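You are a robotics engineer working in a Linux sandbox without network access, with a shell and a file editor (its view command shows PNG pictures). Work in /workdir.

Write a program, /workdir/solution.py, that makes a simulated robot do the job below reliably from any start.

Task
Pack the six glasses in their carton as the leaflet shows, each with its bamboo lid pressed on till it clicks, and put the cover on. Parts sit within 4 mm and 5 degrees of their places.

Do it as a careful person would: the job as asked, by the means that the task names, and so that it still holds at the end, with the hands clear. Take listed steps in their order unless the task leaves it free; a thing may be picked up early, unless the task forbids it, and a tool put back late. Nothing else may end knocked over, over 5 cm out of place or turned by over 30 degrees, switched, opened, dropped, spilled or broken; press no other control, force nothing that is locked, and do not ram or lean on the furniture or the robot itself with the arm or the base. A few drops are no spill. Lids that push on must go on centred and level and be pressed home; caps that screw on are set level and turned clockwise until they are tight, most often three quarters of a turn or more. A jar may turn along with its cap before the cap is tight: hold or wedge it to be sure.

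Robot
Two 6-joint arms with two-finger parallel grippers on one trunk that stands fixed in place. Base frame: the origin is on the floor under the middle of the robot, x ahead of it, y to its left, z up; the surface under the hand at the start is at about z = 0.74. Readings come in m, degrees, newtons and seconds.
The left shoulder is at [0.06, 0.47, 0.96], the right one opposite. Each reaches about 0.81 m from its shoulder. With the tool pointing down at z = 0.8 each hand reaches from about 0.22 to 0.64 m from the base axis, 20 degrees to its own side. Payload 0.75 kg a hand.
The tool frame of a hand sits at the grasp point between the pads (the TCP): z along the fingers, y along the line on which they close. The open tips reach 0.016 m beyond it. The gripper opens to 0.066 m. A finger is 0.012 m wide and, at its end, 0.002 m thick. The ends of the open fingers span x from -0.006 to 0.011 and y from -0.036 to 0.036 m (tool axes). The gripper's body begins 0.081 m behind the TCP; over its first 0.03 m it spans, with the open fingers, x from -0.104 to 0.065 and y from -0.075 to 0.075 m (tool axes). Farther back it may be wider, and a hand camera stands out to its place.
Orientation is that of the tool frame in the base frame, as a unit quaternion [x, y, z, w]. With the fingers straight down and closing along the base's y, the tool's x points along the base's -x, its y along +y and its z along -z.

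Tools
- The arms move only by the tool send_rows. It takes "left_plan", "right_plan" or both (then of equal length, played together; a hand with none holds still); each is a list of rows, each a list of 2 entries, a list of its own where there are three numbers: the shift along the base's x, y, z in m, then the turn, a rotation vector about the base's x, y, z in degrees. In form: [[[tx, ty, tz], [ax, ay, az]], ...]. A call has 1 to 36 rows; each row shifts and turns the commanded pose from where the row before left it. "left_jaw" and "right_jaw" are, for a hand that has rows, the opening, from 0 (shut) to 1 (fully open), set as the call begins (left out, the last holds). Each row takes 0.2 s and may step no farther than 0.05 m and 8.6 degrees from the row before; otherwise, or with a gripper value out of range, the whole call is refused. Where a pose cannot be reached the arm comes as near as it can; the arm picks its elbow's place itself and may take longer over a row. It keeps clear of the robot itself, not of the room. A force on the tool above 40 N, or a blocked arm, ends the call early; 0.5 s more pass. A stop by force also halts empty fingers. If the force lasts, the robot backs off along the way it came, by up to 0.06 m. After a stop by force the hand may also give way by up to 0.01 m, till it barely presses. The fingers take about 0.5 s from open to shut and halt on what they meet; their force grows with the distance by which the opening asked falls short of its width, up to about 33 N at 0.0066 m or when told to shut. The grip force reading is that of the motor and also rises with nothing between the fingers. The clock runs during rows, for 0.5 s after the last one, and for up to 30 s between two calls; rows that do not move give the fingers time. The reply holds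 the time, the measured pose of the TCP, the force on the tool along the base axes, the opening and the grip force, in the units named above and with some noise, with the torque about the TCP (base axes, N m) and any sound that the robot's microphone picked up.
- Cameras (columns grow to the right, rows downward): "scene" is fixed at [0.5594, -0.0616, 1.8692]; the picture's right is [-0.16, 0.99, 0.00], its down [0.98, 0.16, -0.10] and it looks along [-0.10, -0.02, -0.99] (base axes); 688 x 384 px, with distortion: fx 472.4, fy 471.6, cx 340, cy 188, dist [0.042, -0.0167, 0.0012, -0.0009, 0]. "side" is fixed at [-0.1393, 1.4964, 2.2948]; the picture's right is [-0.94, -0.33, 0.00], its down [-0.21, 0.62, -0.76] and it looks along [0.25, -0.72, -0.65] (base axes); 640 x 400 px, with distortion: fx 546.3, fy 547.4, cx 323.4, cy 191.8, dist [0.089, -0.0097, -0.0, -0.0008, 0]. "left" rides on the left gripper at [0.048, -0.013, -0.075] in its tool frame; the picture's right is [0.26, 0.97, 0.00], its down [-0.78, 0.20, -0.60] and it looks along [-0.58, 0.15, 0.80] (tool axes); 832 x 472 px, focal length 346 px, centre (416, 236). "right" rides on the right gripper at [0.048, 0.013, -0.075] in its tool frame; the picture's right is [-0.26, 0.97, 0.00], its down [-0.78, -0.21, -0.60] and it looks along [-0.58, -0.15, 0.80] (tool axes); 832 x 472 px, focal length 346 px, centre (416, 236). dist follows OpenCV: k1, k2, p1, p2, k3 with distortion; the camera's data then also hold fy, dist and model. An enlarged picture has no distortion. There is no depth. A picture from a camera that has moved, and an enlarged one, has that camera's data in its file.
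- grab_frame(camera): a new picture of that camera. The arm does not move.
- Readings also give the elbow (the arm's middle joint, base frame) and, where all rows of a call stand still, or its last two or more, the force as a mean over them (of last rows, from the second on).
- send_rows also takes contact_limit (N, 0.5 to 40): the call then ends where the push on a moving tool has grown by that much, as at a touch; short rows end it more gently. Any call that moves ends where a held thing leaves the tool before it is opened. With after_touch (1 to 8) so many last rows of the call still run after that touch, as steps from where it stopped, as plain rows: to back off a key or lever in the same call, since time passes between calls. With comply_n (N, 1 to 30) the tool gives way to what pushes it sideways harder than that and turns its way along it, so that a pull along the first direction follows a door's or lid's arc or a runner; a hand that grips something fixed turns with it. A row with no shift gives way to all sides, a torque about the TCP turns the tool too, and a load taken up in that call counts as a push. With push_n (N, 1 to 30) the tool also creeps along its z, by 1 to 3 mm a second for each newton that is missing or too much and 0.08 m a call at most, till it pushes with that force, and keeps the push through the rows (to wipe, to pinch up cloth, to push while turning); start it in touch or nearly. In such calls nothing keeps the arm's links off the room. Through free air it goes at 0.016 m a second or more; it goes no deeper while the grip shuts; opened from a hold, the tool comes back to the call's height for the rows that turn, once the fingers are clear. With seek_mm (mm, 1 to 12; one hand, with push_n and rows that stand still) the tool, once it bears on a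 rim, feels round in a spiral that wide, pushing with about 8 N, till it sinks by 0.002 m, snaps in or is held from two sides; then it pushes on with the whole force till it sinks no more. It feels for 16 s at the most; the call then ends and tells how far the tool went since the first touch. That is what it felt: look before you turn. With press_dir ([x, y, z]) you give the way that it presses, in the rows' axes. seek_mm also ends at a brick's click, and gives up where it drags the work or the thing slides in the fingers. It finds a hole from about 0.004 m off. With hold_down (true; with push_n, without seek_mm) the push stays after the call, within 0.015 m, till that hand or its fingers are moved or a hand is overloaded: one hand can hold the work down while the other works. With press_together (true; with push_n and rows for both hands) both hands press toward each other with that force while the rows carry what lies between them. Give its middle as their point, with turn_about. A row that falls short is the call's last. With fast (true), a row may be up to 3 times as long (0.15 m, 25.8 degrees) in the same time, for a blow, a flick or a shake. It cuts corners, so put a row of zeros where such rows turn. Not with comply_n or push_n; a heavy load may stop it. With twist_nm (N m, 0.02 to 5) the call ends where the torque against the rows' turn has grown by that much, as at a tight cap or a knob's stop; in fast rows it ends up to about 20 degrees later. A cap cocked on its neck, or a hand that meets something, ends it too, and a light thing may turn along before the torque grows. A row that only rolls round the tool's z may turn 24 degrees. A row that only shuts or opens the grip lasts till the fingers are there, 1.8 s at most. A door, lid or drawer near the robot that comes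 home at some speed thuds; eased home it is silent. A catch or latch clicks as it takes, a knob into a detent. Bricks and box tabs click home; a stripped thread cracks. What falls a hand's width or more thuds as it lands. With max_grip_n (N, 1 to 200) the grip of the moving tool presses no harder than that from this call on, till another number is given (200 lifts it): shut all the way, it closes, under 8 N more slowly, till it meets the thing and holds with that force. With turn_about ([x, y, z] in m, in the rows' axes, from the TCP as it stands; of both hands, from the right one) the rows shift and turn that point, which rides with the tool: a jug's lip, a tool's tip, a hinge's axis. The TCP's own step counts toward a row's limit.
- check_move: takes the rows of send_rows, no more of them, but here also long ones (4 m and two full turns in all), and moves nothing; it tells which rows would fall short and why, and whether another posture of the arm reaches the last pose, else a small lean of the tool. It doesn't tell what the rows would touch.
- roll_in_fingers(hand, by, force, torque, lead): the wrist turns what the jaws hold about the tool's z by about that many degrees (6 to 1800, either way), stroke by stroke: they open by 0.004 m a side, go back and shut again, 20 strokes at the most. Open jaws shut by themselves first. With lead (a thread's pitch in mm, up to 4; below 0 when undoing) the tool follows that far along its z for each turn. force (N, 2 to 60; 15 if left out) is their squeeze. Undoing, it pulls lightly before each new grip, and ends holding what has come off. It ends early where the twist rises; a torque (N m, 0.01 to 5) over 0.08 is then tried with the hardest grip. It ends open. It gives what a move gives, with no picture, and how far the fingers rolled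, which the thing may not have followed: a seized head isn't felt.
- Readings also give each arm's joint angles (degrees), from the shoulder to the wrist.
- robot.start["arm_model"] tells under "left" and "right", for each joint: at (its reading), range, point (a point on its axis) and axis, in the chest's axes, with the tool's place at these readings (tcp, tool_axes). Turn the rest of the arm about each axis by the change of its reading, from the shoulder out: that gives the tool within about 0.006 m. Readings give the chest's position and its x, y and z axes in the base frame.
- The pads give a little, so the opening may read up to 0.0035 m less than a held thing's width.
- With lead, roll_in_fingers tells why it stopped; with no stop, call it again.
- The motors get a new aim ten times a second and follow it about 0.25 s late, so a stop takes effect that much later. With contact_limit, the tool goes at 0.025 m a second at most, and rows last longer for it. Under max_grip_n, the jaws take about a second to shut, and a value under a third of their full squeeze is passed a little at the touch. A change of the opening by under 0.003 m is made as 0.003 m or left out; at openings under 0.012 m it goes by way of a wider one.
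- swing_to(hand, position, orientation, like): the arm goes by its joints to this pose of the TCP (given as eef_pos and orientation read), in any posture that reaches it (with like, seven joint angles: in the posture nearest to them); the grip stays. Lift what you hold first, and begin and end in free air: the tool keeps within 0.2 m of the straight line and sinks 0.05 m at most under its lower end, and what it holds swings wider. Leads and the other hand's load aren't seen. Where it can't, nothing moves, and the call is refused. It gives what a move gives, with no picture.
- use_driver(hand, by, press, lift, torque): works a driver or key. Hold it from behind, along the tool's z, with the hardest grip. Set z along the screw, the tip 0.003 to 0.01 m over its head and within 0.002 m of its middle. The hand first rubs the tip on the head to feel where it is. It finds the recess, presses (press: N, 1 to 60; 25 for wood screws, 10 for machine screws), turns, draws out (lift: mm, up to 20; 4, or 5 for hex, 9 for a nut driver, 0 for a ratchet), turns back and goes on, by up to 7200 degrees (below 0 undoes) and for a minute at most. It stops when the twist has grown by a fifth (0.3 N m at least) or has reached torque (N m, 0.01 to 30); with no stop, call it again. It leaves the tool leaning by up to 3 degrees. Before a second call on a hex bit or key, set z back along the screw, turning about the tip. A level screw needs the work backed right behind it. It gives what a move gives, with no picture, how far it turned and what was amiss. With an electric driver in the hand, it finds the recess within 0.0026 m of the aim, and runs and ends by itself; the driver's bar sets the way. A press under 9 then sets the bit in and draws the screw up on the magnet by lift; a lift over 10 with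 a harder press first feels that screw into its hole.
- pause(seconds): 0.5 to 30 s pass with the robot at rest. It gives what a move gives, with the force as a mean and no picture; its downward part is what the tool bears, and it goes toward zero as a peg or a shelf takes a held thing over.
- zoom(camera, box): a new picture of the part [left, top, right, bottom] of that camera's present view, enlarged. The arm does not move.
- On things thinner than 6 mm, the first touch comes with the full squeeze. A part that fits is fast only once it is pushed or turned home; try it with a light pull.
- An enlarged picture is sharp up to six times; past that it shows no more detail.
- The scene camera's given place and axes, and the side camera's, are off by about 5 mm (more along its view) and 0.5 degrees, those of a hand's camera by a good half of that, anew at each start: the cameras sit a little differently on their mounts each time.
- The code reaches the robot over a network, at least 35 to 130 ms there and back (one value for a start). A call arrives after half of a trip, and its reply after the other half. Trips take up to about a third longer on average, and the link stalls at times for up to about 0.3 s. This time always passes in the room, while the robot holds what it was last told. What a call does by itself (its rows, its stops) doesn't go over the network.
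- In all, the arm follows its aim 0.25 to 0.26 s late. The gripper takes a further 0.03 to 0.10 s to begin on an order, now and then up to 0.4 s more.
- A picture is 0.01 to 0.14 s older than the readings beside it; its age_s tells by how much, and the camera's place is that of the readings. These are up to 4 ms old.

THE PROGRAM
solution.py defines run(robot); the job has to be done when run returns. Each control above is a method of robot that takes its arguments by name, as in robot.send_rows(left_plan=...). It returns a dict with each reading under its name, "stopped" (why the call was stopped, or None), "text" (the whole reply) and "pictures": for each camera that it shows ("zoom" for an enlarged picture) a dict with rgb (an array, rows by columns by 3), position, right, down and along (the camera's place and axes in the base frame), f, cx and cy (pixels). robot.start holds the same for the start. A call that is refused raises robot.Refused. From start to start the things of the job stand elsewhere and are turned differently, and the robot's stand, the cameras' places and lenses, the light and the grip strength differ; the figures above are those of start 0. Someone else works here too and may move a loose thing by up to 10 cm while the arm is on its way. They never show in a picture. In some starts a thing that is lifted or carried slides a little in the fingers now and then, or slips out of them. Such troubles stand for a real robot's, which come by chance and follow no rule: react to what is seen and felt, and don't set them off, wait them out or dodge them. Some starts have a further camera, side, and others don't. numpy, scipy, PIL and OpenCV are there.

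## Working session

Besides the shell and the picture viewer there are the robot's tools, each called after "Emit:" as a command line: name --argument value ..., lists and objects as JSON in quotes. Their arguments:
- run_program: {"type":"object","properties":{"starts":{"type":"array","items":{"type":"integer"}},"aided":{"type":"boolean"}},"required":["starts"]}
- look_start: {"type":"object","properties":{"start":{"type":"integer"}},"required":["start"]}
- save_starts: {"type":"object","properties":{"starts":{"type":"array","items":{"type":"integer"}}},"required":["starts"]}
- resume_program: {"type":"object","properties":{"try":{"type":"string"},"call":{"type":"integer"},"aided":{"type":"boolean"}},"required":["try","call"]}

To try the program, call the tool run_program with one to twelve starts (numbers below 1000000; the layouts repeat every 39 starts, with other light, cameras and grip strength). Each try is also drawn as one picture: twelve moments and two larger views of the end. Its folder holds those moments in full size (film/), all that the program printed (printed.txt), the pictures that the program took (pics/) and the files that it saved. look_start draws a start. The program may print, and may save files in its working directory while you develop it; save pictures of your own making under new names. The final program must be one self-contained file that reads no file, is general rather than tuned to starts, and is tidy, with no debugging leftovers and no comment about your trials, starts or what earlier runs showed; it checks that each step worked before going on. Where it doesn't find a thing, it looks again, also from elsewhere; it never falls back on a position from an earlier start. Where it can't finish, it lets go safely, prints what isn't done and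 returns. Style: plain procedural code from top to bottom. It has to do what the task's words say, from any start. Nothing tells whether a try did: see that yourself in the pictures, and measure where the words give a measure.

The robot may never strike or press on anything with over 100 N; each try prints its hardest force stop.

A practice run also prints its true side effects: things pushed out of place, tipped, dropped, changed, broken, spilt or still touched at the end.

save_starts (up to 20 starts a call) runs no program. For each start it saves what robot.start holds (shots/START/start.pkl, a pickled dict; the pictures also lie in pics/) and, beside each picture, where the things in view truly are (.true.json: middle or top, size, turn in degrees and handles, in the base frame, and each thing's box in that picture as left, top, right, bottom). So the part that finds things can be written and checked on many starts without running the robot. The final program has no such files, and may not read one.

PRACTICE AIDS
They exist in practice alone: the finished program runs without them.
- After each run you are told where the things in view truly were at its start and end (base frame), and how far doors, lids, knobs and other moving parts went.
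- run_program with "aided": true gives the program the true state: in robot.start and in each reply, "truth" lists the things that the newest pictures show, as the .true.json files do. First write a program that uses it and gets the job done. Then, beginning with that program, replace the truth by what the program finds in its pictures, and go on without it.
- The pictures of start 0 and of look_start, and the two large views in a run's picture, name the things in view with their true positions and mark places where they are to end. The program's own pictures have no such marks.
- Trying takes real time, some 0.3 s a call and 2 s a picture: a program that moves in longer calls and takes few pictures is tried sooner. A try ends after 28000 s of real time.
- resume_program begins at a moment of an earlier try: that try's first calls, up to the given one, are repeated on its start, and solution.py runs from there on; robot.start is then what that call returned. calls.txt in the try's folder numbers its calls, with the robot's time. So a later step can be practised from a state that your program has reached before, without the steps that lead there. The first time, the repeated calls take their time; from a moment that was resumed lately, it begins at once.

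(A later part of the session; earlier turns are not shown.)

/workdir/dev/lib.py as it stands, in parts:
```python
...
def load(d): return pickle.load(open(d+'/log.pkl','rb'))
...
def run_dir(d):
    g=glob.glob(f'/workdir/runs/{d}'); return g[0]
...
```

```bash
cd /workdir; sed -n '/===== glass3/,/===== glass4/p' runs/021_start40/trace.txt | cut -c1-150 | head -34; echo ...; sed -n '/===== lid1/,/===== lid2/p' runs/021_start40/trace.txt | cut -c1-170 | head -22; echo ...; sed -n '/===== cover/,$p' runs/021_start40/trace.txt | cut -c1-150 | grep -v "  off" | head -42
```

```text
 471   628 ===== glass3
 477   628 check can:95 gl1:99 gl4:98 gl5:99 li1:100 li2:100 li3:100 li4:- li5:100 li6:100 cor:100 
 477   628 plan glass 5 left tilt 10 score 0.65 yaw -15 to -135
 481   637  look left glass 5:0.86
 483   640  look left glass 5:0.82
 484   642  at grip [ 0.4 -0.2 -0.1]
 485   644  width 55.6 19.7
 487   646  look left glass 5:0.90
 490   654    shifted carton 14 0.69 > 0.56 [144. 277. 189. 302.]
 490   654    shifted glass 5 4 0.55 > 0.50 [175. 387. 196. 382.]
 490   654  look left right carton:0.69 glass 5:0.55
 490   654   off 13.1 height 84.9 lean 2.6 Fz -1.9 slip [-2.31 -0.89  3.84] [ 0.59 -1.37  0.01]
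 494   658    shifted glass 5 4 0.68 > 0.46 [162. 381. 249. 391.]
 494   658  look left right carton:0.79 glass 5:0.68
 494   658   off 9.4 height 85.1 lean 1.5 Fz 0.0 slip [ 2.93 -0.45 -1.94] [-0.64 -1.03  0.12]
 501   668    shifted glass 5 4 0.70 > 0.37 [119. 368. 241. 378.]
 501   668  look left right carton:0.88 glass 5:0.70
 501   668   off 12.8 height 75.8 lean 9.0 Fz 6.4 slip [-0.07 -0.34 -3.88] [1.72 7.52 0.06]
 507   677  look left right carton:0.00 glass 5:0.27
 507   677   off 12.9 height 64.4 lean 0.7 Fz 7.2 slip [-0.07 -0.34 -3.88] [1.72 7.52 0.06]
 507   677 MISHAP in carry the carton is not where it was 0.0556
 516   691 check can:97 gl1:98 gl4:98 li1:100 li2:99 li3:100 li4:99 li5:100 li6:100 cor:100 
 518   695  look left glass 5:0.46
 522   708  look left right carton:0.89 glass 5:0.42
 522   708   off 0.7 height 100.7 lean 0.3 Fz -1.9 slip [-0.08 -0.33 -3.87] [1.72 7.53 0.06]
 522   708 MISHAP in carry the glass 5 cannot be made out in the fingers 0.0551
 530   721 check can:97 gl1:98 gl4:98 li1:100 li2:98 li3:100 li4:99 li5:100 li6:99 cor:99 
 532   725  look left glass 5:0.48
 536   738  look left right carton:0.89 glass 5:0.39
 536   738   off 0.8 height 96.3 lean 0.5 Fz -1.2 slip [-0.08 -0.33 -3.87] [1.72 7.53 0.06]
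 536   738 MISHAP in carry the glass 5 cannot be made out in the fingers 0.0551
 538   741  look left glass 5:0.49
 540   748  look left glass 5:0.37
 540   748   off 3.5 height 103.0 lean 0.7 Fz 0.0 slip [-0.08 -0.33 -3.87] [1.72 7.53 0.06]
...
 750  1014 ===== lid1
 756  1014 check can:96 li1:100 li2:100 li3:100 li4:100 li6:100 cor:100 
 756  1014 plan lid 6 left tilt 10 score 0.70 yaw -165 to -45
 760  1024  look left lid 6:0.89
 764  1029  look left lid 6:0.90
 765  1032  at grip [ 0.5 -0.3 -0.5]
 766  1033  width 53.8 16.0
 768  1036  look left lid 6:0.77
 771  1043  look left right carton:0.94 glass 3:0.75 lid 6:0.77
 771  1043   off 1.9 height 38.6 lean 0.5 Fz -2.2 slip [-1.06  0.02  1.91] [-0.18 -0.74  0.  ]
 777  1052  look left right carton:0.96 glass 3:0.84 lid 6:0.77
 777  1052   off 0.3 height 13.0 lean 0.1 Fz -0.9 slip [-0.85 -0.03  1.68] [-0.21 -0.84  0.  ]
 780  1054  look left right carton:0.95 glass 3:- lid 6:0.82
 780  1054   off 0.3 height 0.6 lean 0.2 Fz -0.4 slip [-0.92 -0.07  1.63] [-0.37 -1.06  0.01]
 781  1056   push 0 [0.2  1.25] 0.9
 783  1056  look left right carton:0.95 glass 3:0.89 lid 6:0.81
 783  1056   off 0.2 height 1.4 lean 0.3 Fz 0.9 slip [-0.84 -0.09  1.5 ] [-0.38 -1.09  0.01]
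 789  1062  look left right carton:0.94 glass 3:0.65 lid 6:0.86
 789  1062 placed lid 6 off 0.5 height 1.3 lean 1.1
 792  1065 SOUND send_rows snap
 793  1070   press 13 [-0.1  0.4 -0. ] [2.3, -2.1, 16.7]
 794  1072   press 21 [0.4 0.7 0. ] [-3.4, 5.3, 22.1]
...
1008  1344 ===== cover
1010  1344 check can:92 cor:100 
1010  1344 plan cover right tilt 0 score 1.81 yaw -90 to -180
1015  1353  look right cover:0.98
1022  1382  look right cover:1.00
1027  1404  at grip [ 58.6 -16.8 -42.2]
1028  1406  width 0.0 23.1
1032  1413 MISHAP the cover is not in the fingers
1034  1413 check can:97 cor:99 
1034  1413 plan cover right tilt 0 score 2.01 yaw -90 to -180
1038  1425  look right cover:1.00
1043  1445  look right cover:1.00
1048  1465  at grip [ 35.  -12.2 -18.4]
1049  1467  width 0.0 0.3
1053  1474 MISHAP the cover is not in the fingers
1055  1474 check can:97 cor:99 
1055  1474 plan cover right tilt 0 score 2.17 yaw -270 to -180
1058  1481  look right cover:1.00
1063  1499  look right cover:1.00
1068  1517  at grip [-21.5  14.8 -15.4]
1069  1519  width 0.0 0.3
1073  1526 MISHAP the cover is not in the fingers
1075  1526 check can:97 cor:100 
1075  1526 plan cover right tilt 0 score 2.37 yaw -90 to -180
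1079  1538    shifted cover 4 0.99 > 0.43 [ 63. 146. 145. 146.]
1079  1538  look right cover:0.99
1084  1555  look right cover:1.00
1089  1572  at grip [ 16.3 -15.8 -12.7]
1090  1574  width 0.0 5.2
1094  1580 MISHAP the cover is not in the fingers
1098  1580 check can:97 cor:36 MISSING
1111  1587 cover 0.86+0.99 0.53+0.43 0.61+0.18
1111  1587 plan cover right tilt 10 score 2.49 yaw -90 to 0
1114  1598  look right cover:1.00
1119  1614  look right cover:1.00
1124  1631  at grip [  7.7  -3.6 -15.9]
1125  1633  width 0.0 19.1
1129  1639 MISHAP the cover is not in the fingers
1131  1639 check can:98 cor:99 
1131  1639 plan cover right tilt 10 score 2.72 yaw 90 to 0
1134  1647  look right cover:1.00
1139  1662  look right cover:1.00
```

View /workdir/runs/021_start40/film.png

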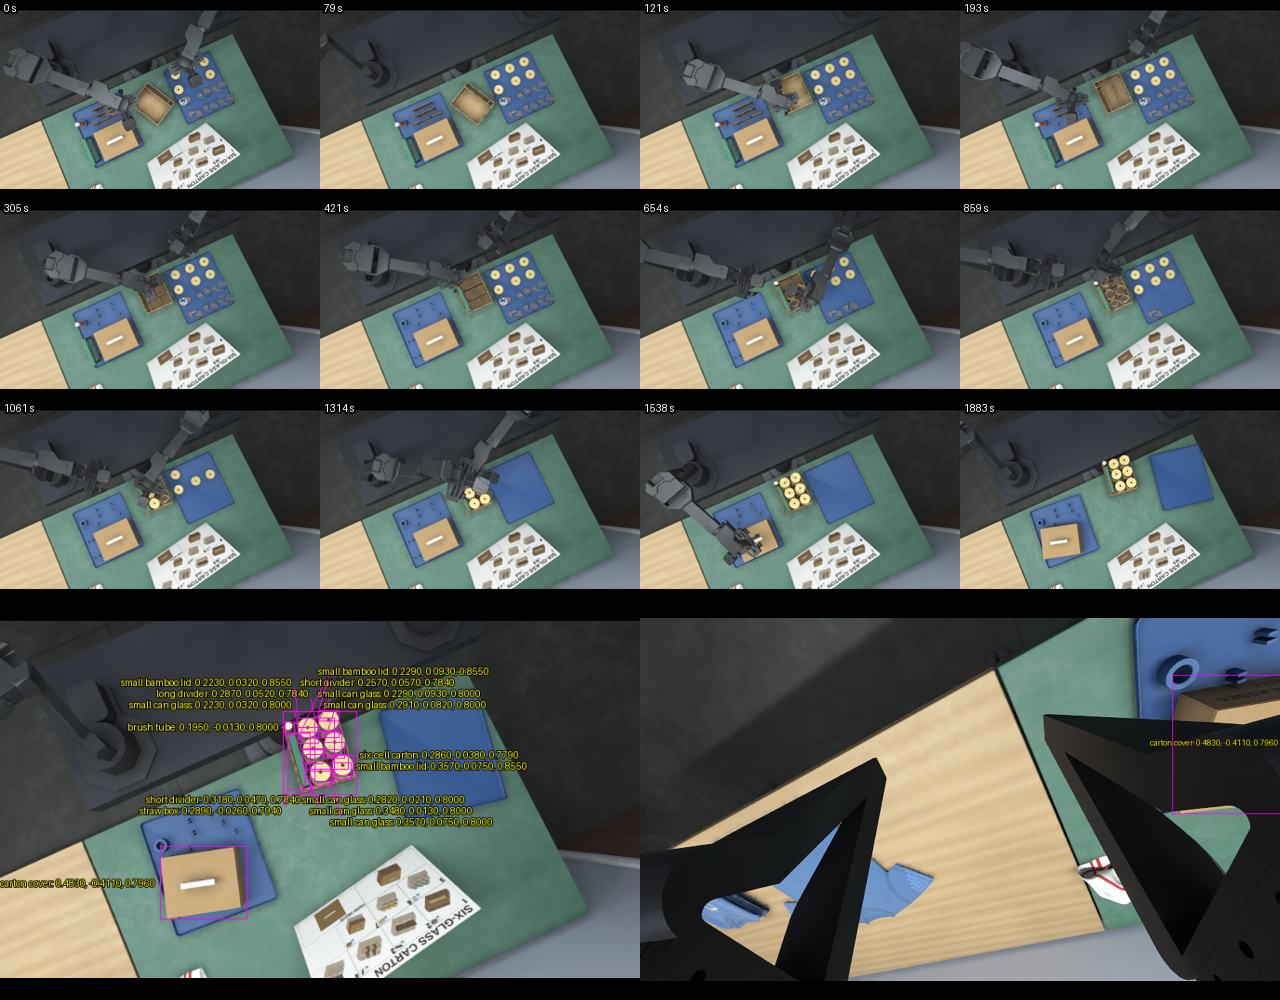

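```bash
cd /workdir/dev; cat > s8.py <<'E'
from lib import *
np.set_printoptions(precision=2,suppress=True,linewidth=220)
d=sys.argv[1]; lens,L=load(run_dir(d)); R=[tuple(map(int,a.split('-'))) for a in sys.argv[2:]]
for e in L:
    if any(a<=e[1]<=b for a,b in R):
        if e[0]=='move':
            _,n,hand,p0,p1,dr,lead,j,push,held,F=e
            print('  move',n,hand[0],'goal',p1.round(0),'short',(p1-j).round(1),'w',lead[:,0].round(1),'f',lead[:,1].round(1),'F',F,push or '')
        elif e[0]=='call' and (e[4].get('heard') or e[4].get('stopped') or e[2]=='swing_to' or 'short' in e[4]['text']): print('call',e[1],e[2],e[4].get('heard'),e[4].get('stopped'),e[4]['text'][:0])
E
python3 s8.py 021_start40 486-507 789-812 1008-1022 | cut -c1-230
```

```text
  move 486 l goal [16. 32. 78.  1. 58.  1.] short [ 0.1 -0.4 -0.  -0.3  0.1  0.3] w [-0.  -1.3 -0.4 -0.   0.1  0.1] f [0.1 0.9 0.3 0.2 0.2 0.2] F [3.2, -2.3, -1.9] 
  move 488 l goal [ 48.  61.  12.  12. 105. -84.] short [ 0.1  2.5 -7.   0.1  3.6  0.8] w [-0.  -1.4 -0.5 -0.   0.1  0.1] f [0.1 0.9 0.3 0.2 0.2 0.2] F [4.2, -4.7, -1.9] 
  move 491 l goal [ 48.  58.  19.  10.  99. -85.] short [-0.  -0.3 -1.2  0.   0.3 -0. ] w [-0.  -0.5 -0.5  0.   0.4  0.2] f [0.1 0.9 0.3 0.2 0.2 0.1] F [2.7, -3.3, -0.4] 
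  move 492 l goal [ 48.  58.  20.  10.  99. -85.] short [-0.  -1.8  3.8  0.1 -2.2 -0.3] w [-0.  -0.5 -0.9  0.   0.4  0.2] f [0.1 0.9 0.3 0.2 0.2 0.1] F [-0.1, 1.6, 0.0] 
  move 495 l goal [ 49.  63.  12.  11. 103. -84.] short [-0.1 -0.4 -0.7  0.1  0.6  0.1] w [-0.  -1.  -0.6  0.   0.2  0.2] f [0.1 1.  0.2 0.2 0.1 0.1] F [2.0, -3.3, 1.5] 
  move 496 l goal [ 49.  63.  12.  11. 103. -84.] short [-0.1  3.2 -5.4 -0.1  2.7  0.4] w [-0.1 -1.1 -0.6  0.1  0.3  0.2] f [0.1 1.  0.2 0.2 0.1 0.1] F [-2.3, 1.7, 0.7] 
  move 497 l goal [ 49.  63.  12.  11. 103. -84.] short [-0.1  1.3 -3.5  0.4  1.2  0.3] w [-0.1 -0.9 -0.6  0.   0.4  0.2] f [0.1 0.9 0.2 0.2 0.2 0.1] F [-0.5, 1.9, -1.1] 
  move 498 l goal [ 49.  63.  12.  11. 103. -84.] short [-0.   3.1 -6.4  0.2  3.1  0.4] w [-0.1 -0.6 -0.6  0.1  0.4  0.3] f [0.1 1.  0.2 0.2 0.2 0.1] F [-3.5, 4.3, -0.5] 
  move 499 l goal [ 49.  63.  12.  11. 103. -84.] short [-0.2  2.9 -7.2 -0.3  3.2 -0. ] w [-0.1 -0.4 -0.6  0.1  0.6  0.3] f [0.1 0.9 0.2 0.2 0.1 0.1] F [2.8, -4.1, 6.4] 
  move 502 l goal [ 46.  52.  35.  19.  88. -89.] short [ 0.1 -0.1 -0.5 -0.2 -0.3 -0.2] w [-0.1 -0.4 -0.6  0.1  0.6  0.3] f [0.1 0.9 0.2 0.2 0.1 0.1] F [-1.9, 2.6, -0.2] 
  move 503 l goal [ 46.  52.  35.  19.  88. -89.] short [-0.1 -0.4 -0.  -0.2 -0.3 -0.1] w [-0.1 -0.5 -0.7  0.1  0.5  0.2] f [0.1 0.9 0.2 0.2 0.1 0.1] F [-4.0, 3.4, -1.0] 
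  move 504 l goal [ 46.  52.  35.  19.  88. -89.] short [ 0.  -0.1 -0.4  0.   0.  -0.1] w [-0.2 -0.5 -0.7  0.1  0.5  0.2] f [0.1 0.9 0.2 0.2 0.2 0.1] F [3.1, -2.0, 2.0] 
  move 505 l goal [ 46.  52.  38.  19.  86. -90.] short [-0.9  0.7 -0.9 -0.8  0.4 -0.4] w [-0.2 -0.5 -0.7  0.1  0.5  0.2] f [0.1 0.9 0.2 0.2 0.2 0.1] F [-0.9, -1.7, 7.2] 
  move 791 l goal [61. 51. 38. -1. 79. 16.] short [-0.  -0.3  0.4  0.2 -0.2 -0.1] w [ 0.2 -0.9 -1.4 -0.1  0.7  0.2] f [0.2 0.9 0.5 0.2 0.3 0.1] F [-2.7, 4.0, -1.6] 
call 792 send_rows snap None 
  move 792 l goal [61. 51. 42. -1. 76. 16.] short [-0.   0.1 -0.5 -0.   0.2 -0.1] w [ 0.2 -1.  -1.3 -0.   0.6  0.2] f [0.2 0.8 0.4 0.2 0.3 0.1] F [-1.8, 3.9, -1.0] 
  move 793 l goal [61. 54. 43. -1. 75. 16.] short [ 0.1  2.3  0.7 -0.   0.4  0.2] w [ 0.2 -1.  -1.4 -0.   0.7  0.2] f [0.2 0.8 0.4 0.2 0.3 0.1] F [2.3, -2.1, 16.7] 13
  move 794 l goal [61. 55. 44. -1. 75. 16.] short [0.  3.5 1.4 0.1 0.2 0.2] w [ 0.2 -1.  -1.4 -0.   0.7  0.2] f [0.2 0.8 0.4 0.2 0.3 0.1] F [-3.4, 5.3, 22.1] 21
  move 795 l goal [61. 56. 44. -1. 75. 16.] short [0.  4.8 1.8 0.3 0.3 0.2] w [ 0.2 -1.  -1.4 -0.   0.7  0.2] f [0.2 0.8 0.4 0.2 0.3 0.1] F [1.2, 1.3, 31.1] 28
call 796 send_rows None stopped in row 13 (left hand): the force on the tool passed its limit at 47 N (the readings are from after the stop); the commanded pose is now the measured one 
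  move 1008 l goal [ 62.  34.  66.   2.  78. 108.] short [-0.1 -0.2  0.2  0.2 -0.1 -0.3] w [ 0.  -1.2 -0.6  0.1 -0.   0. ] f [0.2 0.9 0.5 0.1 0.4 0.1] F [0.3, -1.3, 0.2] 
  move 1012 l goal [ 59.  -9. 113.   2.  49.  -1.] short [-0.1  1.  -0.1  0.2  0.4 -0.4] w [ 0.  -1.2 -0.5  0.1 -0.1  0. ] f [0.2 0.9 0.4 0.1 0.4 0.1] F [-0.5, 0.7, -0.9] 
call 1014 send_rows None None 
  move 1014 r goal [ 17.  25.  81.   1.  73. 105.] short [-37.9 -11.8  66.6   1.4 -39.2  98.4] w [ 0.  -8.6  4.4  1.1 -3.5 -0.4] f [0.3 0.5 0.4 0.3 0.4 0.2] F [0.0, -0.1, -0.2] 
call 1016 send_rows None None 
  move 1018 r goal [ 17.  27.  85.   1.  68. 105.] short [-8.1  8.5 -1.4 -6.1  3.  26. ] w [-0.5 -9.5  5.   1.7 -3.9 -0.1] f [0.4 0.5 0.4 0.3 0.4 0.3] F [0.9, -0.2, 0.9] 
  move 1019 r goal [ 17.  27.  85.   1.  68. 105.] short [-7.6  7.8 -1.2 -5.4  2.3 25.7] w [-1.  -8.6  4.4  1.1 -3.5  0.2] f [0.5 0.5 0.4 0.3 0.4 0.3] F [-0.1, 0.1, 0.6] 
  move 1020 r goal [ 17.  27.  85.   1.  68. 105.] short [-7.2  7.3 -1.1 -5.1  1.9 25.5] w [-1.3 -7.9  4.   0.7 -3.1  0.5] f [0.5 0.5 0.4 0.5 0.4 0.4] F [0.2, 0.6, 1.4] 
  move 1021 r goal [ 17.  27.  85.   1.  68. 105.] short [-6.9  6.8 -0.7 -5.   1.6 25.2] w [-1.6 -7.4  3.7  0.4 -2.9  0.7] f [0.6 0.5 0.5 0.6 0.5 0.4] F [2.2, 0.2, 0.7] 
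```

```bash
cd /workdir/dev; python3 s8.py 021_start40 797-1014 | grep -E " r goal|call" | grep -v "snap None" | cut -c1-200 | head -24; python3 - <<'E'
from lib import *
import collections,re
lens,L=load(run_dir('021_start40'))
for e in L:
    if e[0]=='call' and e[1] in (488,1014,1016): print(e[1],e[4]['text'][:420].replace('\n',' | '))
C=collections.Counter()
for d in glob.glob('/workdir/runs/021_start*')+glob.glob('/workdir/runs/019_start*'):
    lens,L=load(d)
    for e in L:
        if e[0]=='call':
            t=e[4]['text'].split('time:')[0]
            C[re.sub(r'[-\d.]+','#',t)[:230].replace('\n',' | ')]+=1
for k,v in C.most_common(): print(v,k)
E
```

```text
call 818 send_rows None None 
  move 818 r goal [54. 28. 80. -1. 62.  8.] short [  0.    3.2  30.4  -0.3 -33.8   0.9] w [ 0.1 -0.5 -0.2 -0.  -0.5  0.2] f [0.2 0.5 0.3 0.2 0.2 0.1] F [3.6, 3.5, 5.5] 
call 819 send_rows None None 
  move 819 r goal [54. 30. 81. -1. 59.  8.] short [ -0.   -6.4  65.6  -0.5 -58.3   0.9] w [ 0.1 -0.5 -0.2 -0.  -0.5  0.2] f [0.2 0.5 0.3 0.2 0.2 0.1] F [-0.9, -2.1, -0.6] 
call 820 send_rows None None 
call 821 send_rows None None 
call 822 send_rows None None 
  move 822 r goal [54. 32. 82. -1. 59.  8.] short [ -0.3   5.1  37.4  -0.3 -40.7   0.8] w [ 0.1 -1.3  0.2 -0.  -0.8  0.2] f [0.2 0.5 0.3 0.2 0.3 0.1] F [3.8, 5.1, 3.5] 13
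call 823 send_rows None None 
call 824 send_rows None None 
  move 824 r goal [54. 33. 83. -1. 59.  8.] short [ -0.3   6.6  37.8  -0.3 -40.1   0.8] w [ 0.1 -1.3  0.2 -0.  -0.8  0.2] f [0.2 0.5 0.3 0.2 0.3 0.1] F [4.6, 3.5, 5.8] 21
call 825 send_rows None None 
call 826 send_rows None None 
  move 827 r goal [54. 34. 83. -0. 59.  8.] short [ -0.5   8.3  38.2   0.1 -38.5   1. ] w [ 0.1 -1.3  0.2 -0.  -0.8  0.2] f [0.2 0.5 0.3 0.2 0.3 0.1] F [-3.0, -3.1, -2.5] 28
call 828 send_rows None None 
call 829 send_rows None None 
  move 830 r goal [54. 35. 84. -0. 59.  8.] short [ -0.4   9.4  40.4   0.1 -37.5   1.2] w [ 0.1 -1.3  0.2 -0.  -0.8  0.2] f [0.2 0.5 0.3 0.2 0.3 0.1] F [-3.6, -4.1, -3.0] 34
call 831 send_rows None None 
  move 831 r goal [54. 28. 78. -1. 65.  8.] short [ -0.4 -10.5  66.4  -0.  -49.2   1.3] w [ 0.1 -1.3  0.2 -0.  -0.8  0.2] f [0.2 0.5 0.3 0.2 0.3 0.1] F [-1.3, -0.8, 0.1] 
call 839 send_rows None None 
  move 839 r goal [ 56. -16. 120.   1.  51.  -2.] short [  1.7 -52.9 105.5   1.9 -61.3  -8.9] w [ 0.1 -2.2  0.9 -0.  -1.2  0.2] f [0.2 0.5 0.3 0.2 0.3 0.1] F [-0.6, 0.2, 1.1] 
call 840 swing_to None None 
call 855 send_rows None None 
  move 855 r goal [ 56. -16. 120.   1.  51.  -2.] short [  1.8 -53.1 105.6   1.6 -61.4  -8.9] w [ 0.1 -3.   1.4 -0.  -1.5  0.2] f [0.2 0.5 0.3 0.2 0.3 0.1] F [-0.1, 0.6, 0.3] 
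488 time: 653.9 | left_eef_pos: [0.418, 0.0059, 0.9384] | left_orientation: [0.92, 0.377, -0.094, 0.048] | left_contact_force: [4.2, -4.7, -1.9] | left_moment: [0.07, 0.07, -0.01] | left_width: 0.0556 | left_grip_force: 19.0 | left_joint angles: [48.4, 58.5, 0.0, 18.5, 12.1, 101.2, -84.6] | left_elbow: [0.2508, 0.256, 1.066] | right_eef_pos: [0.2789, -0.1698, 1.011] | right_orientation: [-0.455, 0.864, 0.102, 0.193] | right_contact_force: [1.
1014 time: 1353.3 | left_eef_pos: [0.2557, 0.1317, 1.0212] | left_orientation: [0.479, 0.844, -0.128, 0.203] | left_contact_force: [-0.5, 1.3, -0.4] | left_moment: [-0.1, -0.05, 0.01] | left_width: 0.0661 | left_grip_force: 0.1 | left_joint angles: [59.4, -10.2, 0.0, 113.3, 1.5, 49.1, -0.5] | left_elbow: [0.063, 0.465, 1.266] | right_eef_pos: [0.3607, -0.0493, 1.1599] | right_orientation: [-0.403, 0.905, 0.069, 0.122] | right_contact_force: [0
1016 time: 1354.2 | left_eef_pos: [0.2557, 0.1316, 1.0213] | left_orientation: [0.479, 0.844, -0.129, 0.204] | left_contact_force: [-0.5, 0.6, -1.4] | left_moment: [-0.09, -0.04, 0.01] | left_width: 0.0661 | left_grip_force: 0.0 | left_joint angles: [59.4, -10.2, 0.0, 113.3, 1.5, 49.1, -0.5] | left_elbow: [0.063, 0.465, 1.266] | right_eef_pos: [0.3607, -0.0493, 1.1599] | right_orientation: [-0.406, 0.903, 0.069, 0.122] | right_contact_force: [
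10148 
```

```bash
cd /workdir; ls; wc -l src/*.py; cat mk.sh; cat src/a_base.py
```

```text
__pycache__
dev
mk.sh
pics
runs
sheet.py
shots
solution.py
src
src_old1
src_old2
src_old3
start0
summ.py
t1.py
v
  133 src/a_base.py
  160 src/b_shapes.py
  141 src/c_filter.py
  239 src/d_vision.py
  180 src/e_search.py
  136 src/f_motion.py
  200 src/g_plan.py
  352 src/h_steps.py
  137 src/i_job.py
 1678 total
#!/bin/bash
# mk.sh STOP [run label]
cd /workdir; cat src/[a-z]_*.py dev/devlog.py ${MAIN:-dev/m1.py} > solution.py
echo "STOP='$1'" >> solution.py
if [ -n "$2" ]; then echo "RESUME=('$2','$3')" >> solution.py; grep "===== $3" runs/$2/trace.txt; else echo "RESUME=None" >> solution.py; fi
python3 -m py_compile solution.py
"""Packs the dividers, straws, brush and six lidded glasses into the carton and puts the cover on.

Every thing has an edge model. Each picture is fitted to these models, and one Kalman filter keeps the
poses of the things together with the errors of the cameras and of the arms' joint readings.
Lengths are in metres and angles in degrees, but for the models' measures, which are in millimetres.
"""
from functools import lru_cache

import cv2
import numpy as np
from scipy.linalg import block_diag
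from scipy.spatial import ConvexHull
from scipy.spatial.transform import Rotation

TABLE_Z = 0.740
TRAY_Z = 0.745
SIDE = {"left": 1, "right": -1}
OTHER = {"left": "right", "right": "left"}
MM = 0.001

STATE = {}      # the robot, its last readings and commands, the filter
THINGS = {}     # name -> kind, shape, parent frame, pose in that frame, place in the filter


class Unfinished(Exception):
    """The job cannot be carried on."""


class Mishap(Exception):
    """A step has gone wrong, but may be tried again."""


# ---------------------------------------------------------------- poses

def turn(vector):
    """Rotation matrix of a rotation vector in radians."""
    return cv2.Rodrigues(np.asarray(vector, float))[0]


def turn_vector(matrix):
    return Rotation.from_matrix(matrix).as_rotvec()


def about_y(angle):
    return turn([0, np.radians(angle), 0])


def about_z(angle):
    return turn([0, 0, np.radians(angle)])


def pose(rotation=np.eye(3), position=(0, 0, 0)):
    result = np.eye(4)
    result[:3, :3] = rotation
    result[:3, 3] = position
    return result


def inverse(frame):
    return pose(frame[:3, :3].T, -frame[:3, :3].T @ frame[:3, 3])


def apply(frame, points):
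    return np.asarray(points) @ frame[:3, :3].T + frame[:3, 3]


def raised(frame, height):
    return pose(frame[:3, :3], frame[:3, 3] + [0, 0, height])


def heading(vector):
    return np.degrees(np.arctan2(vector[1], vector[0]))


def lean(frame):
    """Angle between a frame's z axis and the vertical."""
    return np.degrees(np.arccos(np.clip(frame[2, 2], -1, 1)))


def apart(a, b):
    """Distance and angle between two poses."""
    return (np.linalg.norm(a[:3, 3] - b[:3, 3]),
            np.degrees(np.linalg.norm(turn_vector(a[:3, :3].T @ b[:3, :3]))))


def tool_pose(position, yaw=0.0, tilt=0.0):
    """Fingers down, then tilted toward the heading yaw; they close across that heading."""
    return pose(about_z(yaw) @ about_y(-tilt) @ np.diag([-1.0, 1.0, -1.0]), position)


# ---------------------------------------------------------------- arm kinematics

UPPER_ARM = np.array([0.06, 0.0, 0.3])
FOREARM = 0.3
HAND = 0.2
PAD = np.array([3, 0, 9.5]) * MM        # the middle of the pads in the tool frame
STIFFNESS = np.array([1.2, 3.6, 4.6, 1.25, 2.3, 0.2])      # of the joints, in N m per degree


def shoulder(hand):
    return np.array([0.06, 0.47 * SIDE[hand], 0.96])


def chain(hand, joints):
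    """Tool pose, and a point and the direction of each of the six axes."""
    sign = -SIDE[hand]
    waist = about_z(sign * joints[0])
    upper = waist @ about_y(joints[1])
    fore = upper @ about_y(joints[2])
    rolled = fore @ about_z(sign * joints[3])
    bent = rolled @ about_y(joints[4])
    start = shoulder(hand)
    elbow = start + upper @ UPPER_ARM
    wrist = elbow + FOREARM * fore[:, 2]
    tool = pose(bent @ about_z(sign * joints[5]), wrist + HAND * bent[:, 2])
    axes = [sign * waist[:, 2], waist[:, 1], upper[:, 1], sign * fore[:, 2], rolled[:, 1], sign * bent[:, 2]]
    return tool, np.array([start, start, elbow, wrist, wrist, wrist]), np.array(axes)


def joints_for(hand, tool):
    """Joint angles with the elbow up; out of reach, the arm is stretched toward the pose."""
    sign = -SIDE[hand]
    wrist = tool[:3, 3] - HAND * tool[:3, 2] - shoulder(hand)
    upper, slant = np.linalg.norm(UPPER_ARM), np.arctan2(UPPER_ARM[0], UPPER_ARM[2])
    bend = np.arccos(np.clip((wrist @ wrist - upper ** 2 - FOREARM ** 2) / (2 * upper * FOREARM), -1, 1))
    lift = (np.arctan2(np.hypot(wrist[0], wrist[1]), wrist[2])
            - np.arctan2(FOREARM * np.sin(bend), upper + FOREARM * np.cos(bend)))
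    rest = (about_z(heading(wrist)) @ about_y(np.degrees(lift + bend))).T @ tool[:3, :3]
    return np.degrees([sign * np.arctan2(wrist[1], wrist[0]), lift - slant, bend + slant,
                       sign * np.arctan2(rest[1, 2], rest[0, 2]), np.arccos(np.clip(rest[2, 2], -1, 1)),
                       sign * np.arctan2(rest[2, 1], -rest[2, 0])])
```

```bash
cd /workdir; cat src/f_motion.py; cat src/g_plan.py
```

```text
# ---------------------------------------------------------------- moving the arms

def call(control, **arguments):
    """Uses one of the robot's controls, and notes what was heard and where the arms have got to."""
    try:
        reply = getattr(STATE["robot"], control)(**arguments)
    except STATE["robot"].Refused as refusal:
        STATE["command"] = {hand: None for hand in SIDE}
        raise Mishap(str(refusal))
    STATE["clicks"] += any(sound in str(reply.get("heard")) for sound in ("snap", "click"))
    if control in ("send_rows", "swing_to"):
        take_readings(reply)
        note("call", control, arguments, reply)  # DEV
    return reply


def start_servo():
    """Per joint: how far the command has to lead for the arm's weight, and by how much more to beat friction."""
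    STATE.update(command={hand: None for hand in SIDE}, clicks=0, failures=0)
    STATE["lead"] = {hand: np.array([[0, -1.1, -0.3, 0, 0, 0], [0.12, 0.85, 0.28, 0.13, 0.18, 0.2]]).T for hand in SIDE}
    STATE["lead cov"] = {hand: np.tile(np.diag([0.3, 0.08]) ** 2, (6, 1, 1)) for hand in SIDE}


def read_joints_for(hand, tool):
    """What the joints will read when the tool truly is at this pose."""
    return (joints_for(hand, tool @ inverse(offset(THINGS[hand]["slot"])))
            - np.degrees(STATE["mean"][STATE["joint slot"][hand]]))


def anchor(hand):
    """Rows count from the last commanded pose, so this sets that pose to where the arm is."""
    tool = chain(hand, STATE["joints"][hand] + STATE["lead"][hand][:, 0])[0]
    call("swing_to", hand=hand, position=tool[:3, 3].tolist(), like=list(STATE["reply"][hand + "_joint angles"]),
         orientation=Rotation.from_matrix(tool[:3, :3]).as_quat().tolist())
    STATE["command"][hand] = tool


def play(hand, commands):
    """Commands one set of joint angles after the other."""
    if STATE["command"][hand] is None:
        anchor(hand)
    rows, last = [], STATE["command"][hand]
    for joints in commands:
        goal = chain(hand, joints)[0]
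        distance, angle = apart(last, goal)
        count = int(max(distance / 0.048, angle / 8.4)) + 1
        rows += count * [[((goal[:3, 3] - last[:3, 3]) / count).tolist(),
                          (np.degrees(turn_vector(goal[:3, :3] @ last[:3, :3].T)) / count).tolist()]]
        last = goal
    STATE["command"][hand] = last
    for first in range(0, len(rows), 36):
        stopped = call("send_rows", **{hand + "_plan": rows[first:first + 36]})["stopped"]
        if stopped:
            STATE["command"][hand] = None
            trace("STOPPED", hand, stopped)  # DEV
            raise Mishap(stopped)


def learn_lead(hand, direction, shortfall):
    scatter = (0.07, 0.13, 0.25, 0.11, 0.22, 0.13)
    for joint in np.flatnonzero(np.abs(direction) > 0.9):
        cov, row = STATE["lead cov"][hand][joint], np.array([1, direction[joint]])
        gain = cov @ row / (row @ cov @ row + scatter[joint] ** 2)
        STATE["lead"][hand][joint] += gain * np.clip(shortfall[joint], -1, 1)
        cov += np.diag([0.02, 0.01]) ** 2 - np.outer(gain, row @ cov)
    STATE["lead"][hand][:, 1] = np.maximum(STATE["lead"][hand][:, 1], 0.03)


def resistance(hand):
    """The upward force on a hand, as the motors feel it."""
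    return STATE["reply"][hand + "_contact_force"][2]


def move(hand, poses, push=0.0, point=None):
    """Goes through the poses, leading each joint by its friction, and ends with the joints at rest.

    Where nothing holds the hand up, what is left of the way corrects the leads.
    With push, the command runs on by as much as it takes to press straight down at the point with that force.
    """
    path = np.array([STATE["joints"][hand]] + [read_joints_for(hand, tool) for tool in poses])
    if push:
        _, pivots, axes = chain(hand, true_joints(hand))
        torque = np.cross(axes, point - pivots) @ [0, 0, -push]
        path = np.vstack([path, path[-1] + np.outer(eased(2 + int(push / 4)), torque / STIFFNESS)])
    directions = np.tanh(np.diff(path, axis=0) / 0.025)
    weight, friction = STATE["lead"][hand].T
    commands = list(path[1:] + weight + friction * directions)
    commands = [path[0] + weight + friction * directions[0]] * (len(poses) > 1) + commands
    STATE["lead cov"][hand][:, 0, 0] += (np.array([0.1, 1, 0.6, 0.2, 0.3, 0.1]) * apart(place(hand), poses[-1])[0]) ** 2
    play(hand, commands + [commands[-1]] * 2 + [path[-1] + weight])
    note("move", hand, path[0], path[-1], directions[-1], STATE["lead"][hand].copy(), STATE["joints"][hand], push,  # DEV
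         held_by(hand), STATE["reply"][hand + "_contact_force"])  # DEV
    if not push and resistance(hand) < 1.8:
        learn_lead(hand, directions[-1], path[-1] - STATE["joints"][hand])


def eased(count):
    steps = np.arange(1, count + 1) / count
    return 0.5 * steps + 0.25 * (1 - np.cos(np.pi * steps))


def line(start, goal, step=0.012):
    """Poses on the straight way from start to goal, about a step apart."""
    distance, angle = apart(start, goal)
    spin = turn_vector(goal[:3, :3] @ start[:3, :3].T)
    return [pose(turn(share * spin) @ start[:3, :3], start[:3, 3] + share * (goal[:3, 3] - start[:3, 3]))
            for share in eased(int(max(distance / step, angle / (250 * step))) + 1)]


def arc(hand, start, goal, step=0.028):
    """Poses from start to goal, swinging round the shoulder and turning the way that the wrist can."""
    ends = []
    for tool in (start, goal):
        arm, yaw = tool[:3, 3] - shoulder(hand), heading(tool[:3, 1]) - 90
        ends.append(np.r_[heading(arm), np.hypot(arm[0], arm[1]), arm[2], (yaw - heading(arm) + 180) % 360 - 180,
                          turn_vector(about_z(-yaw) @ tool[:3, :3] @ tool_pose((0, 0, 0))[:3, :3].T)])
    change = ends[1] - ends[0]
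    length = max(apart(start, goal)[0] / step, (abs(change[0] + change[3]) + 57 * abs(change[5])) / (200 * step))
    return [pose(about_z(c[0] + c[3]) @ turn(c[4:]) @ tool_pose((0, 0, 0))[:3, :3],
                 shoulder(hand) + about_z(c[0]) @ [c[1], 0, c[2]])
            for c in ends[0] + np.outer(eased(int(length) + 1), change)]


def glide(hand, goal, step=0.008, **options):
    move(hand, line(place(hand), goal, step), **options)


def set_jaw(hand, opening, force=200):
    """Opens or shuts the fingers and returns the width at which they end."""
    if STATE["command"][hand] is None:
        anchor(hand)
    call("send_rows", **{hand + "_plan": [[[0, 0, 0], [0, 0, 0]]], hand + "_jaw": float(np.clip(opening / 0.066, 0, 1))},
         max_grip_n=force)
    return STATE["reply"][hand + "_width"]


# ---------------------------------------------------------------- planning

JOINT_LOW = np.array([-170, -100, 22, -110, 12, -170])
JOINT_HIGH = np.array([170, 68, 170, 110, 122, 170])
LONGEST = 0.602                         # from shoulder to wrist, with the elbow still a little bent
BACK_OFF = 0.07                         # from this far back along the fingers a grip is approached
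ALL_ROUND = range(-180, 180, 15)
LENGTHWISE = (0, 180)

# grips (point in mm, headings of the tool, width in mm); squeeze in N; heights in mm at which the thing
# meets a rim on its way down into its place
HANDLING = {
    "carton": dict(grips=[((x, 63, 68), LENGTHWISE, 30) for x in (-45, 0, 35)] + [((0, -78.75, 48), LENGTHWISE, 7.5)]
                   + [((x, 14, 48), (90, 270), 7.5) for x in (-96.75, 96.75)], squeeze=12, rims=()),
    "long divider": dict(grips=[((0, 0, 64), LENGTHWISE, 3)], squeeze=25, rims=(74, 51)),
    "short divider": dict(grips=[((x, 0, 65), LENGTHWISE, 3) for x in (-24, 24)], squeeze=25, rims=(80, 26)),
    "straw box": dict(grips=[((0, 0, 90), LENGTHWISE, 20)], squeeze=10, rims=(74,)),
    "brush tube": dict(grips=[((0, 0, 102), ALL_ROUND, 21)], squeeze=8, rims=(74,)),
    "glass": dict(grips=[((0, 0, 93), ALL_ROUND, 56)], squeeze=20, rims=(75, 69, 35)),
    "lid": dict(grips=[((0, 0, 15), ALL_ROUND, 55)], squeeze=16, rims=(9,)),
    "cover": dict(grips=[((0, 0, 96), LENGTHWISE, 16)], squeeze=25, rims=(70, 23)),
}


def ease(hand, tool):
    """Degrees left to the nearest joint limit or stretched posture; a step that has failed may go a bit farther."""
    joints = joints_for(hand, tool)
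    return np.minimum(joints - JOINT_LOW, JOINT_HIGH - joints).min() + 1.2 * STATE["failures"]


def pulled_in(hand, tool):
    """The pose, drawn a little toward the shoulder where the arm would be too stretched."""
    wrist = tool[:3, 3] - HAND * tool[:3, 2] - shoulder(hand)
    stretch = np.linalg.norm(wrist)
    return pose(tool[:3, :3], tool[:3, 3] - np.clip(stretch - LONGEST, 0, 0.025) * wrist / stretch)


def backed(tool, distance=BACK_OFF):
    return tool @ pose(position=(0, 0, -distance))


def grip_pose(point, yaw, tilt):
    return tool_pose(point, yaw, tilt) @ pose(position=-PAD)


def held_by(hand):
    return next((name for name, thing in THINGS.items() if thing["parent"] == hand and thing["kind"] in KINDS), None)


def local_pose(name):
    """The pose of a thing in the hand that holds it or the thing that it sits in."""
    return THINGS[name]["base"] @ offset(THINGS[name]["slot"])


def obstacles(ignore):
    """Bounding boxes and face planes, in the base frame, of all that could be in the way."""
    boxes, planes = [], []
    for frame, body in bodies(ignore):
        corners, normals = apply(frame, body["corners"]), body["planes"][:, :3] @ frame[:3, :3].T
        boxes.append([corners.min(0), corners.max(0)])
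        planes.append(np.c_[normals, body["planes"][:, 3] - normals @ frame[:3, 3]])
    return np.array(boxes), planes


def clearance(points, scene, enough=0.03):
    """How far the points are from the obstacles, up to enough; negative inside one."""
    boxes, planes = scene
    for index in np.flatnonzero(((boxes[:, 0] < points.max(0) + enough) & (boxes[:, 1] > points.min(0) - enough)).all(1)):
        near = points[((points > boxes[index, 0] - enough) & (points < boxes[index, 1] + enough)).all(1)]
        if len(near):
            enough = min(enough, (near @ planes[index][:, :3].T + planes[index][:, 3]).max(1).min())
    return enough


def lowest_way(hand, start, goal, points, scene, rise=0.0, drop=0.0):
    """Poses that go up by rise or more, across, and down to drop above the goal; None if there are none.

    The points ride with the tool and keep clear of the obstacles while it goes across.
    """
    for margin, step in ((0.02, 0.028), (0.008, 0.012)):
        for level in np.arange(min(start[2, 3] + rise, goal[2, 3] + drop), 1.2, 0.015):
            up, over = (pulled_in(hand, raised(end, gain)) if gain > 0 else end for end, gain in
                        ((start, max(rise, level - start[2, 3])), (goal, max(drop, level - goal[2, 3]))))
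            across = arc(hand, up, over, step)
            across[:-1] = [pulled_in(hand, tool) for tool in across[:-1]]
            if (min(ease(hand, tool) for tool in [up] + across) > min(0, ease(hand, start)) - 4
                    and all(clearance(apply(tool, points), scene, margin) >= margin for tool in [up] + across)):
                return (line(start, up, 0.018) * int(up[2, 3] > start[2, 3] + 0.001) + across
                        + line(over, raised(goal, drop), 0.018) * int(over[2, 3] > goal[2, 3] + drop + 0.001))
    return None


def plan_move(name, hands, targets, parent=None):
    """The best hand, grip and target for carrying a thing to one of the targets, or None.

    The targets are poses in the frame of parent, each with a bonus. After failures, other grips get their turn.
    """
    kind, frame = THINGS[name]["kind"], place(name)
    handling, shape = HANDLING[kind], THINGS[name]["shape"]
    drop = max(handling["rims"], default=0) * MM * bool(parent) + 0.025
    base = place(parent) if parent else np.eye(4)
    itself = obstacles(set(THINGS) - {name})
    options = []
    for hand in hands:
        scene = obstacles({name, *SIDE})

        @lru_cache(maxsize=None)
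        def merit(key, opening, lift):
            tool = np.reshape(key, (4, 4))
            slack = min(ease(hand, tool), ease(hand, pulled_in(hand, raised(tool, lift))) + 4, ease(hand, backed(tool))) / 20
            if slack <= 0:
                return slack
            space = (clearance(apply(tool, gripper_shape(opening)["points"]), scene, 0.012) - MM) / 0.008
            return min(slack, space, 1) * (1 + 0.1 * min(slack, 2) + 0.1 * space)

        for point, yaws, width in handling["grips"]:
            wide, narrow = min(width + 16, 66), min(width + 6, 66)
            for tilt in (0, 10, 20, 30, 40, 50, 60):
                grips = [grip_pose(np.array(point) * MM, yaw, tilt) for yaw in yaws]
                for grip in grips:
                    taking = merit(tuple((frame @ grip).round(5).flat), wide, 0.04)
                    if taking <= 0 or clearance(apply(frame @ grip, gripper_shape(wide)["points"]), itself, 0.003) < 0.003:
                        continue
                    whim = 0.2 * STATE["failures"] * STATE["random"].random()
                    for target, bonus in targets:
                        leaving = merit(tuple((base @ target @ grip).round(5).flat), narrow, drop)
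                        if leaving > 0:
                            score = min(taking, leaving) + 0.2 * (taking + leaving) - (tilt / 55) ** 2 + bonus
                            options.append((score + whim, dict(
                                hand=hand, grip=grip, tilt=tilt, width=width * MM, wide=wide * MM, narrow=narrow * MM,
                                parent=parent, target=target, drop=drop, aim=np.zeros(2))))
    scene = obstacles({name, *SIDE})
    for score, plan in sorted(options, key=lambda option: -option[0])[:12]:
        points = np.vstack([gripper_shape(plan["width"] / MM)["points"], apply(inverse(plan["grip"]), shape["points"])])
        if lowest_way(plan["hand"], frame @ plan["grip"], base @ plan["target"] @ plan["grip"], points, scene, 0.035, drop):
            trace("plan", name, plan["hand"], "tilt", plan["tilt"], "score %.2f" % score,  # DEV
                  "yaw %.0f" % (heading((frame @ plan["grip"])[:3, 1]) - 90),  # DEV
                  "to %.0f" % (heading((base @ plan["target"] @ plan["grip"])[:3, 1]) - 90))  # DEV
            return plan
    return None


def alike(kind, target, bonus=0.0):
    """The poses in which a thing of this kind looks as it does at the target."""
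    return [(target @ pose(about_z(angle)), bonus) for angle in np.arange(0, 360, KINDS[kind]["period"] or 15)]


def view_pose(hand, point, yaw, tilt, distance):
    """The tool pose in which the hand's camera sees the point at this distance between the open fingers."""
    seen = THINGS[hand + " camera"]["base"][:3, 3] + distance * np.array([-0.44, 0, 0.9])
    return tool_pose(point, yaw, tilt) @ pose(position=-seen * [1, 0, 1])


def best_view(hand, point, yaw, tilt, distance):
    """The free and reachable view of the point that is most like the one asked for."""
    scene = obstacles({hand})
    changes = [(a, b, c) for a in range(-4, 5) for b in range(-2, 4) for c in range(4)]
    for a, b, c in sorted(changes, key=np.linalg.norm):
        tool = view_pose(hand, point, yaw + 15 * a, tilt + 10 * b, distance + 0.04 * c)
        if ease(hand, tool) > 5 and clearance(apply(tool, gripper_shape(66)["points"]), scene, 0.05) >= 0.05:
            return tool
    raise Mishap("no free place from which to look")


def packing_place():
    """Where both hands reach into the carton: between the trays at their near ends, the pockets to the right."""
    trays = sorted(names_of("tray"), key=lambda tray: place(tray)[1, 3])
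    inner = []
    for tray, side in zip(trays, (1, -1)):
        corners = footprint(tray)[:, 0] * MM
        inner.append(corners[np.argmax(corners @ [-1, side])])
    ahead = np.mean([(heading(place(tray)[:3, 0]) + 45) % 90 - 45 for tray in trays])
    middle = pose(about_z(ahead + 180), [*np.mean(inner, 0), TABLE_Z]) @ pose(position=(-0.095, 0, 0))
    leeway = max(0, np.linalg.norm(inner[0] - inner[1]) / 2 - 0.105)
    return middle @ pose(position=(0, np.clip(middle[1, 3] - 0.01, -leeway, leeway), 0))


def free_spots(name):
    """The best few places, on a tray or the table, for setting a thing aside within easy reach."""
    frame, packing = place(name), footprint("carton", packing_place())
    radius = np.linalg.norm(THINGS[name]["shape"]["corners"][:, :2], axis=1).max()
    trays = [footprint(tray) for tray in names_of("tray")]
    others = [footprint(other) for other, thing in THINGS.items()
              if thing["kind"] in KINDS and thing["kind"] != "tray" and thing["known"] and other != name]
    sides, spots = np.vstack(trays)[:, 0, 1] * MM, []
    for x in np.arange(0.26, 0.7, 0.015):
        for y in np.arange(sides.min() + radius, sides.max() - radius, 0.015):
            space = min(*(abs(depth_in(tray, (x, y))) for tray in trays), -depth_in(packing, (x, y)) - 0.03,
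                        *(-depth_in(other, (x, y)) for other in others)) - radius
            stretch = min(np.hypot(*(shoulder(hand)[:2] - (x, y))) for hand in SIDE)
            way = np.hypot(*(frame[:2, 3] - (x, y)))
            if space > 0.012 and way > 0.05:
                spots.append((min(space, 0.035) - 0.02 * way - 0.15 * abs(stretch - 0.42), (x, y)))
    chosen = []
    for _, spot in sorted(spots, reverse=True):
        if len(chosen) < 10 and all(np.hypot(*np.subtract(spot, other)) > 0.03 for other in chosen):
            chosen.append(spot)
    return [standing(name, pose(frame[:3, :3], (*spot, 0))) for spot in chosen]
```

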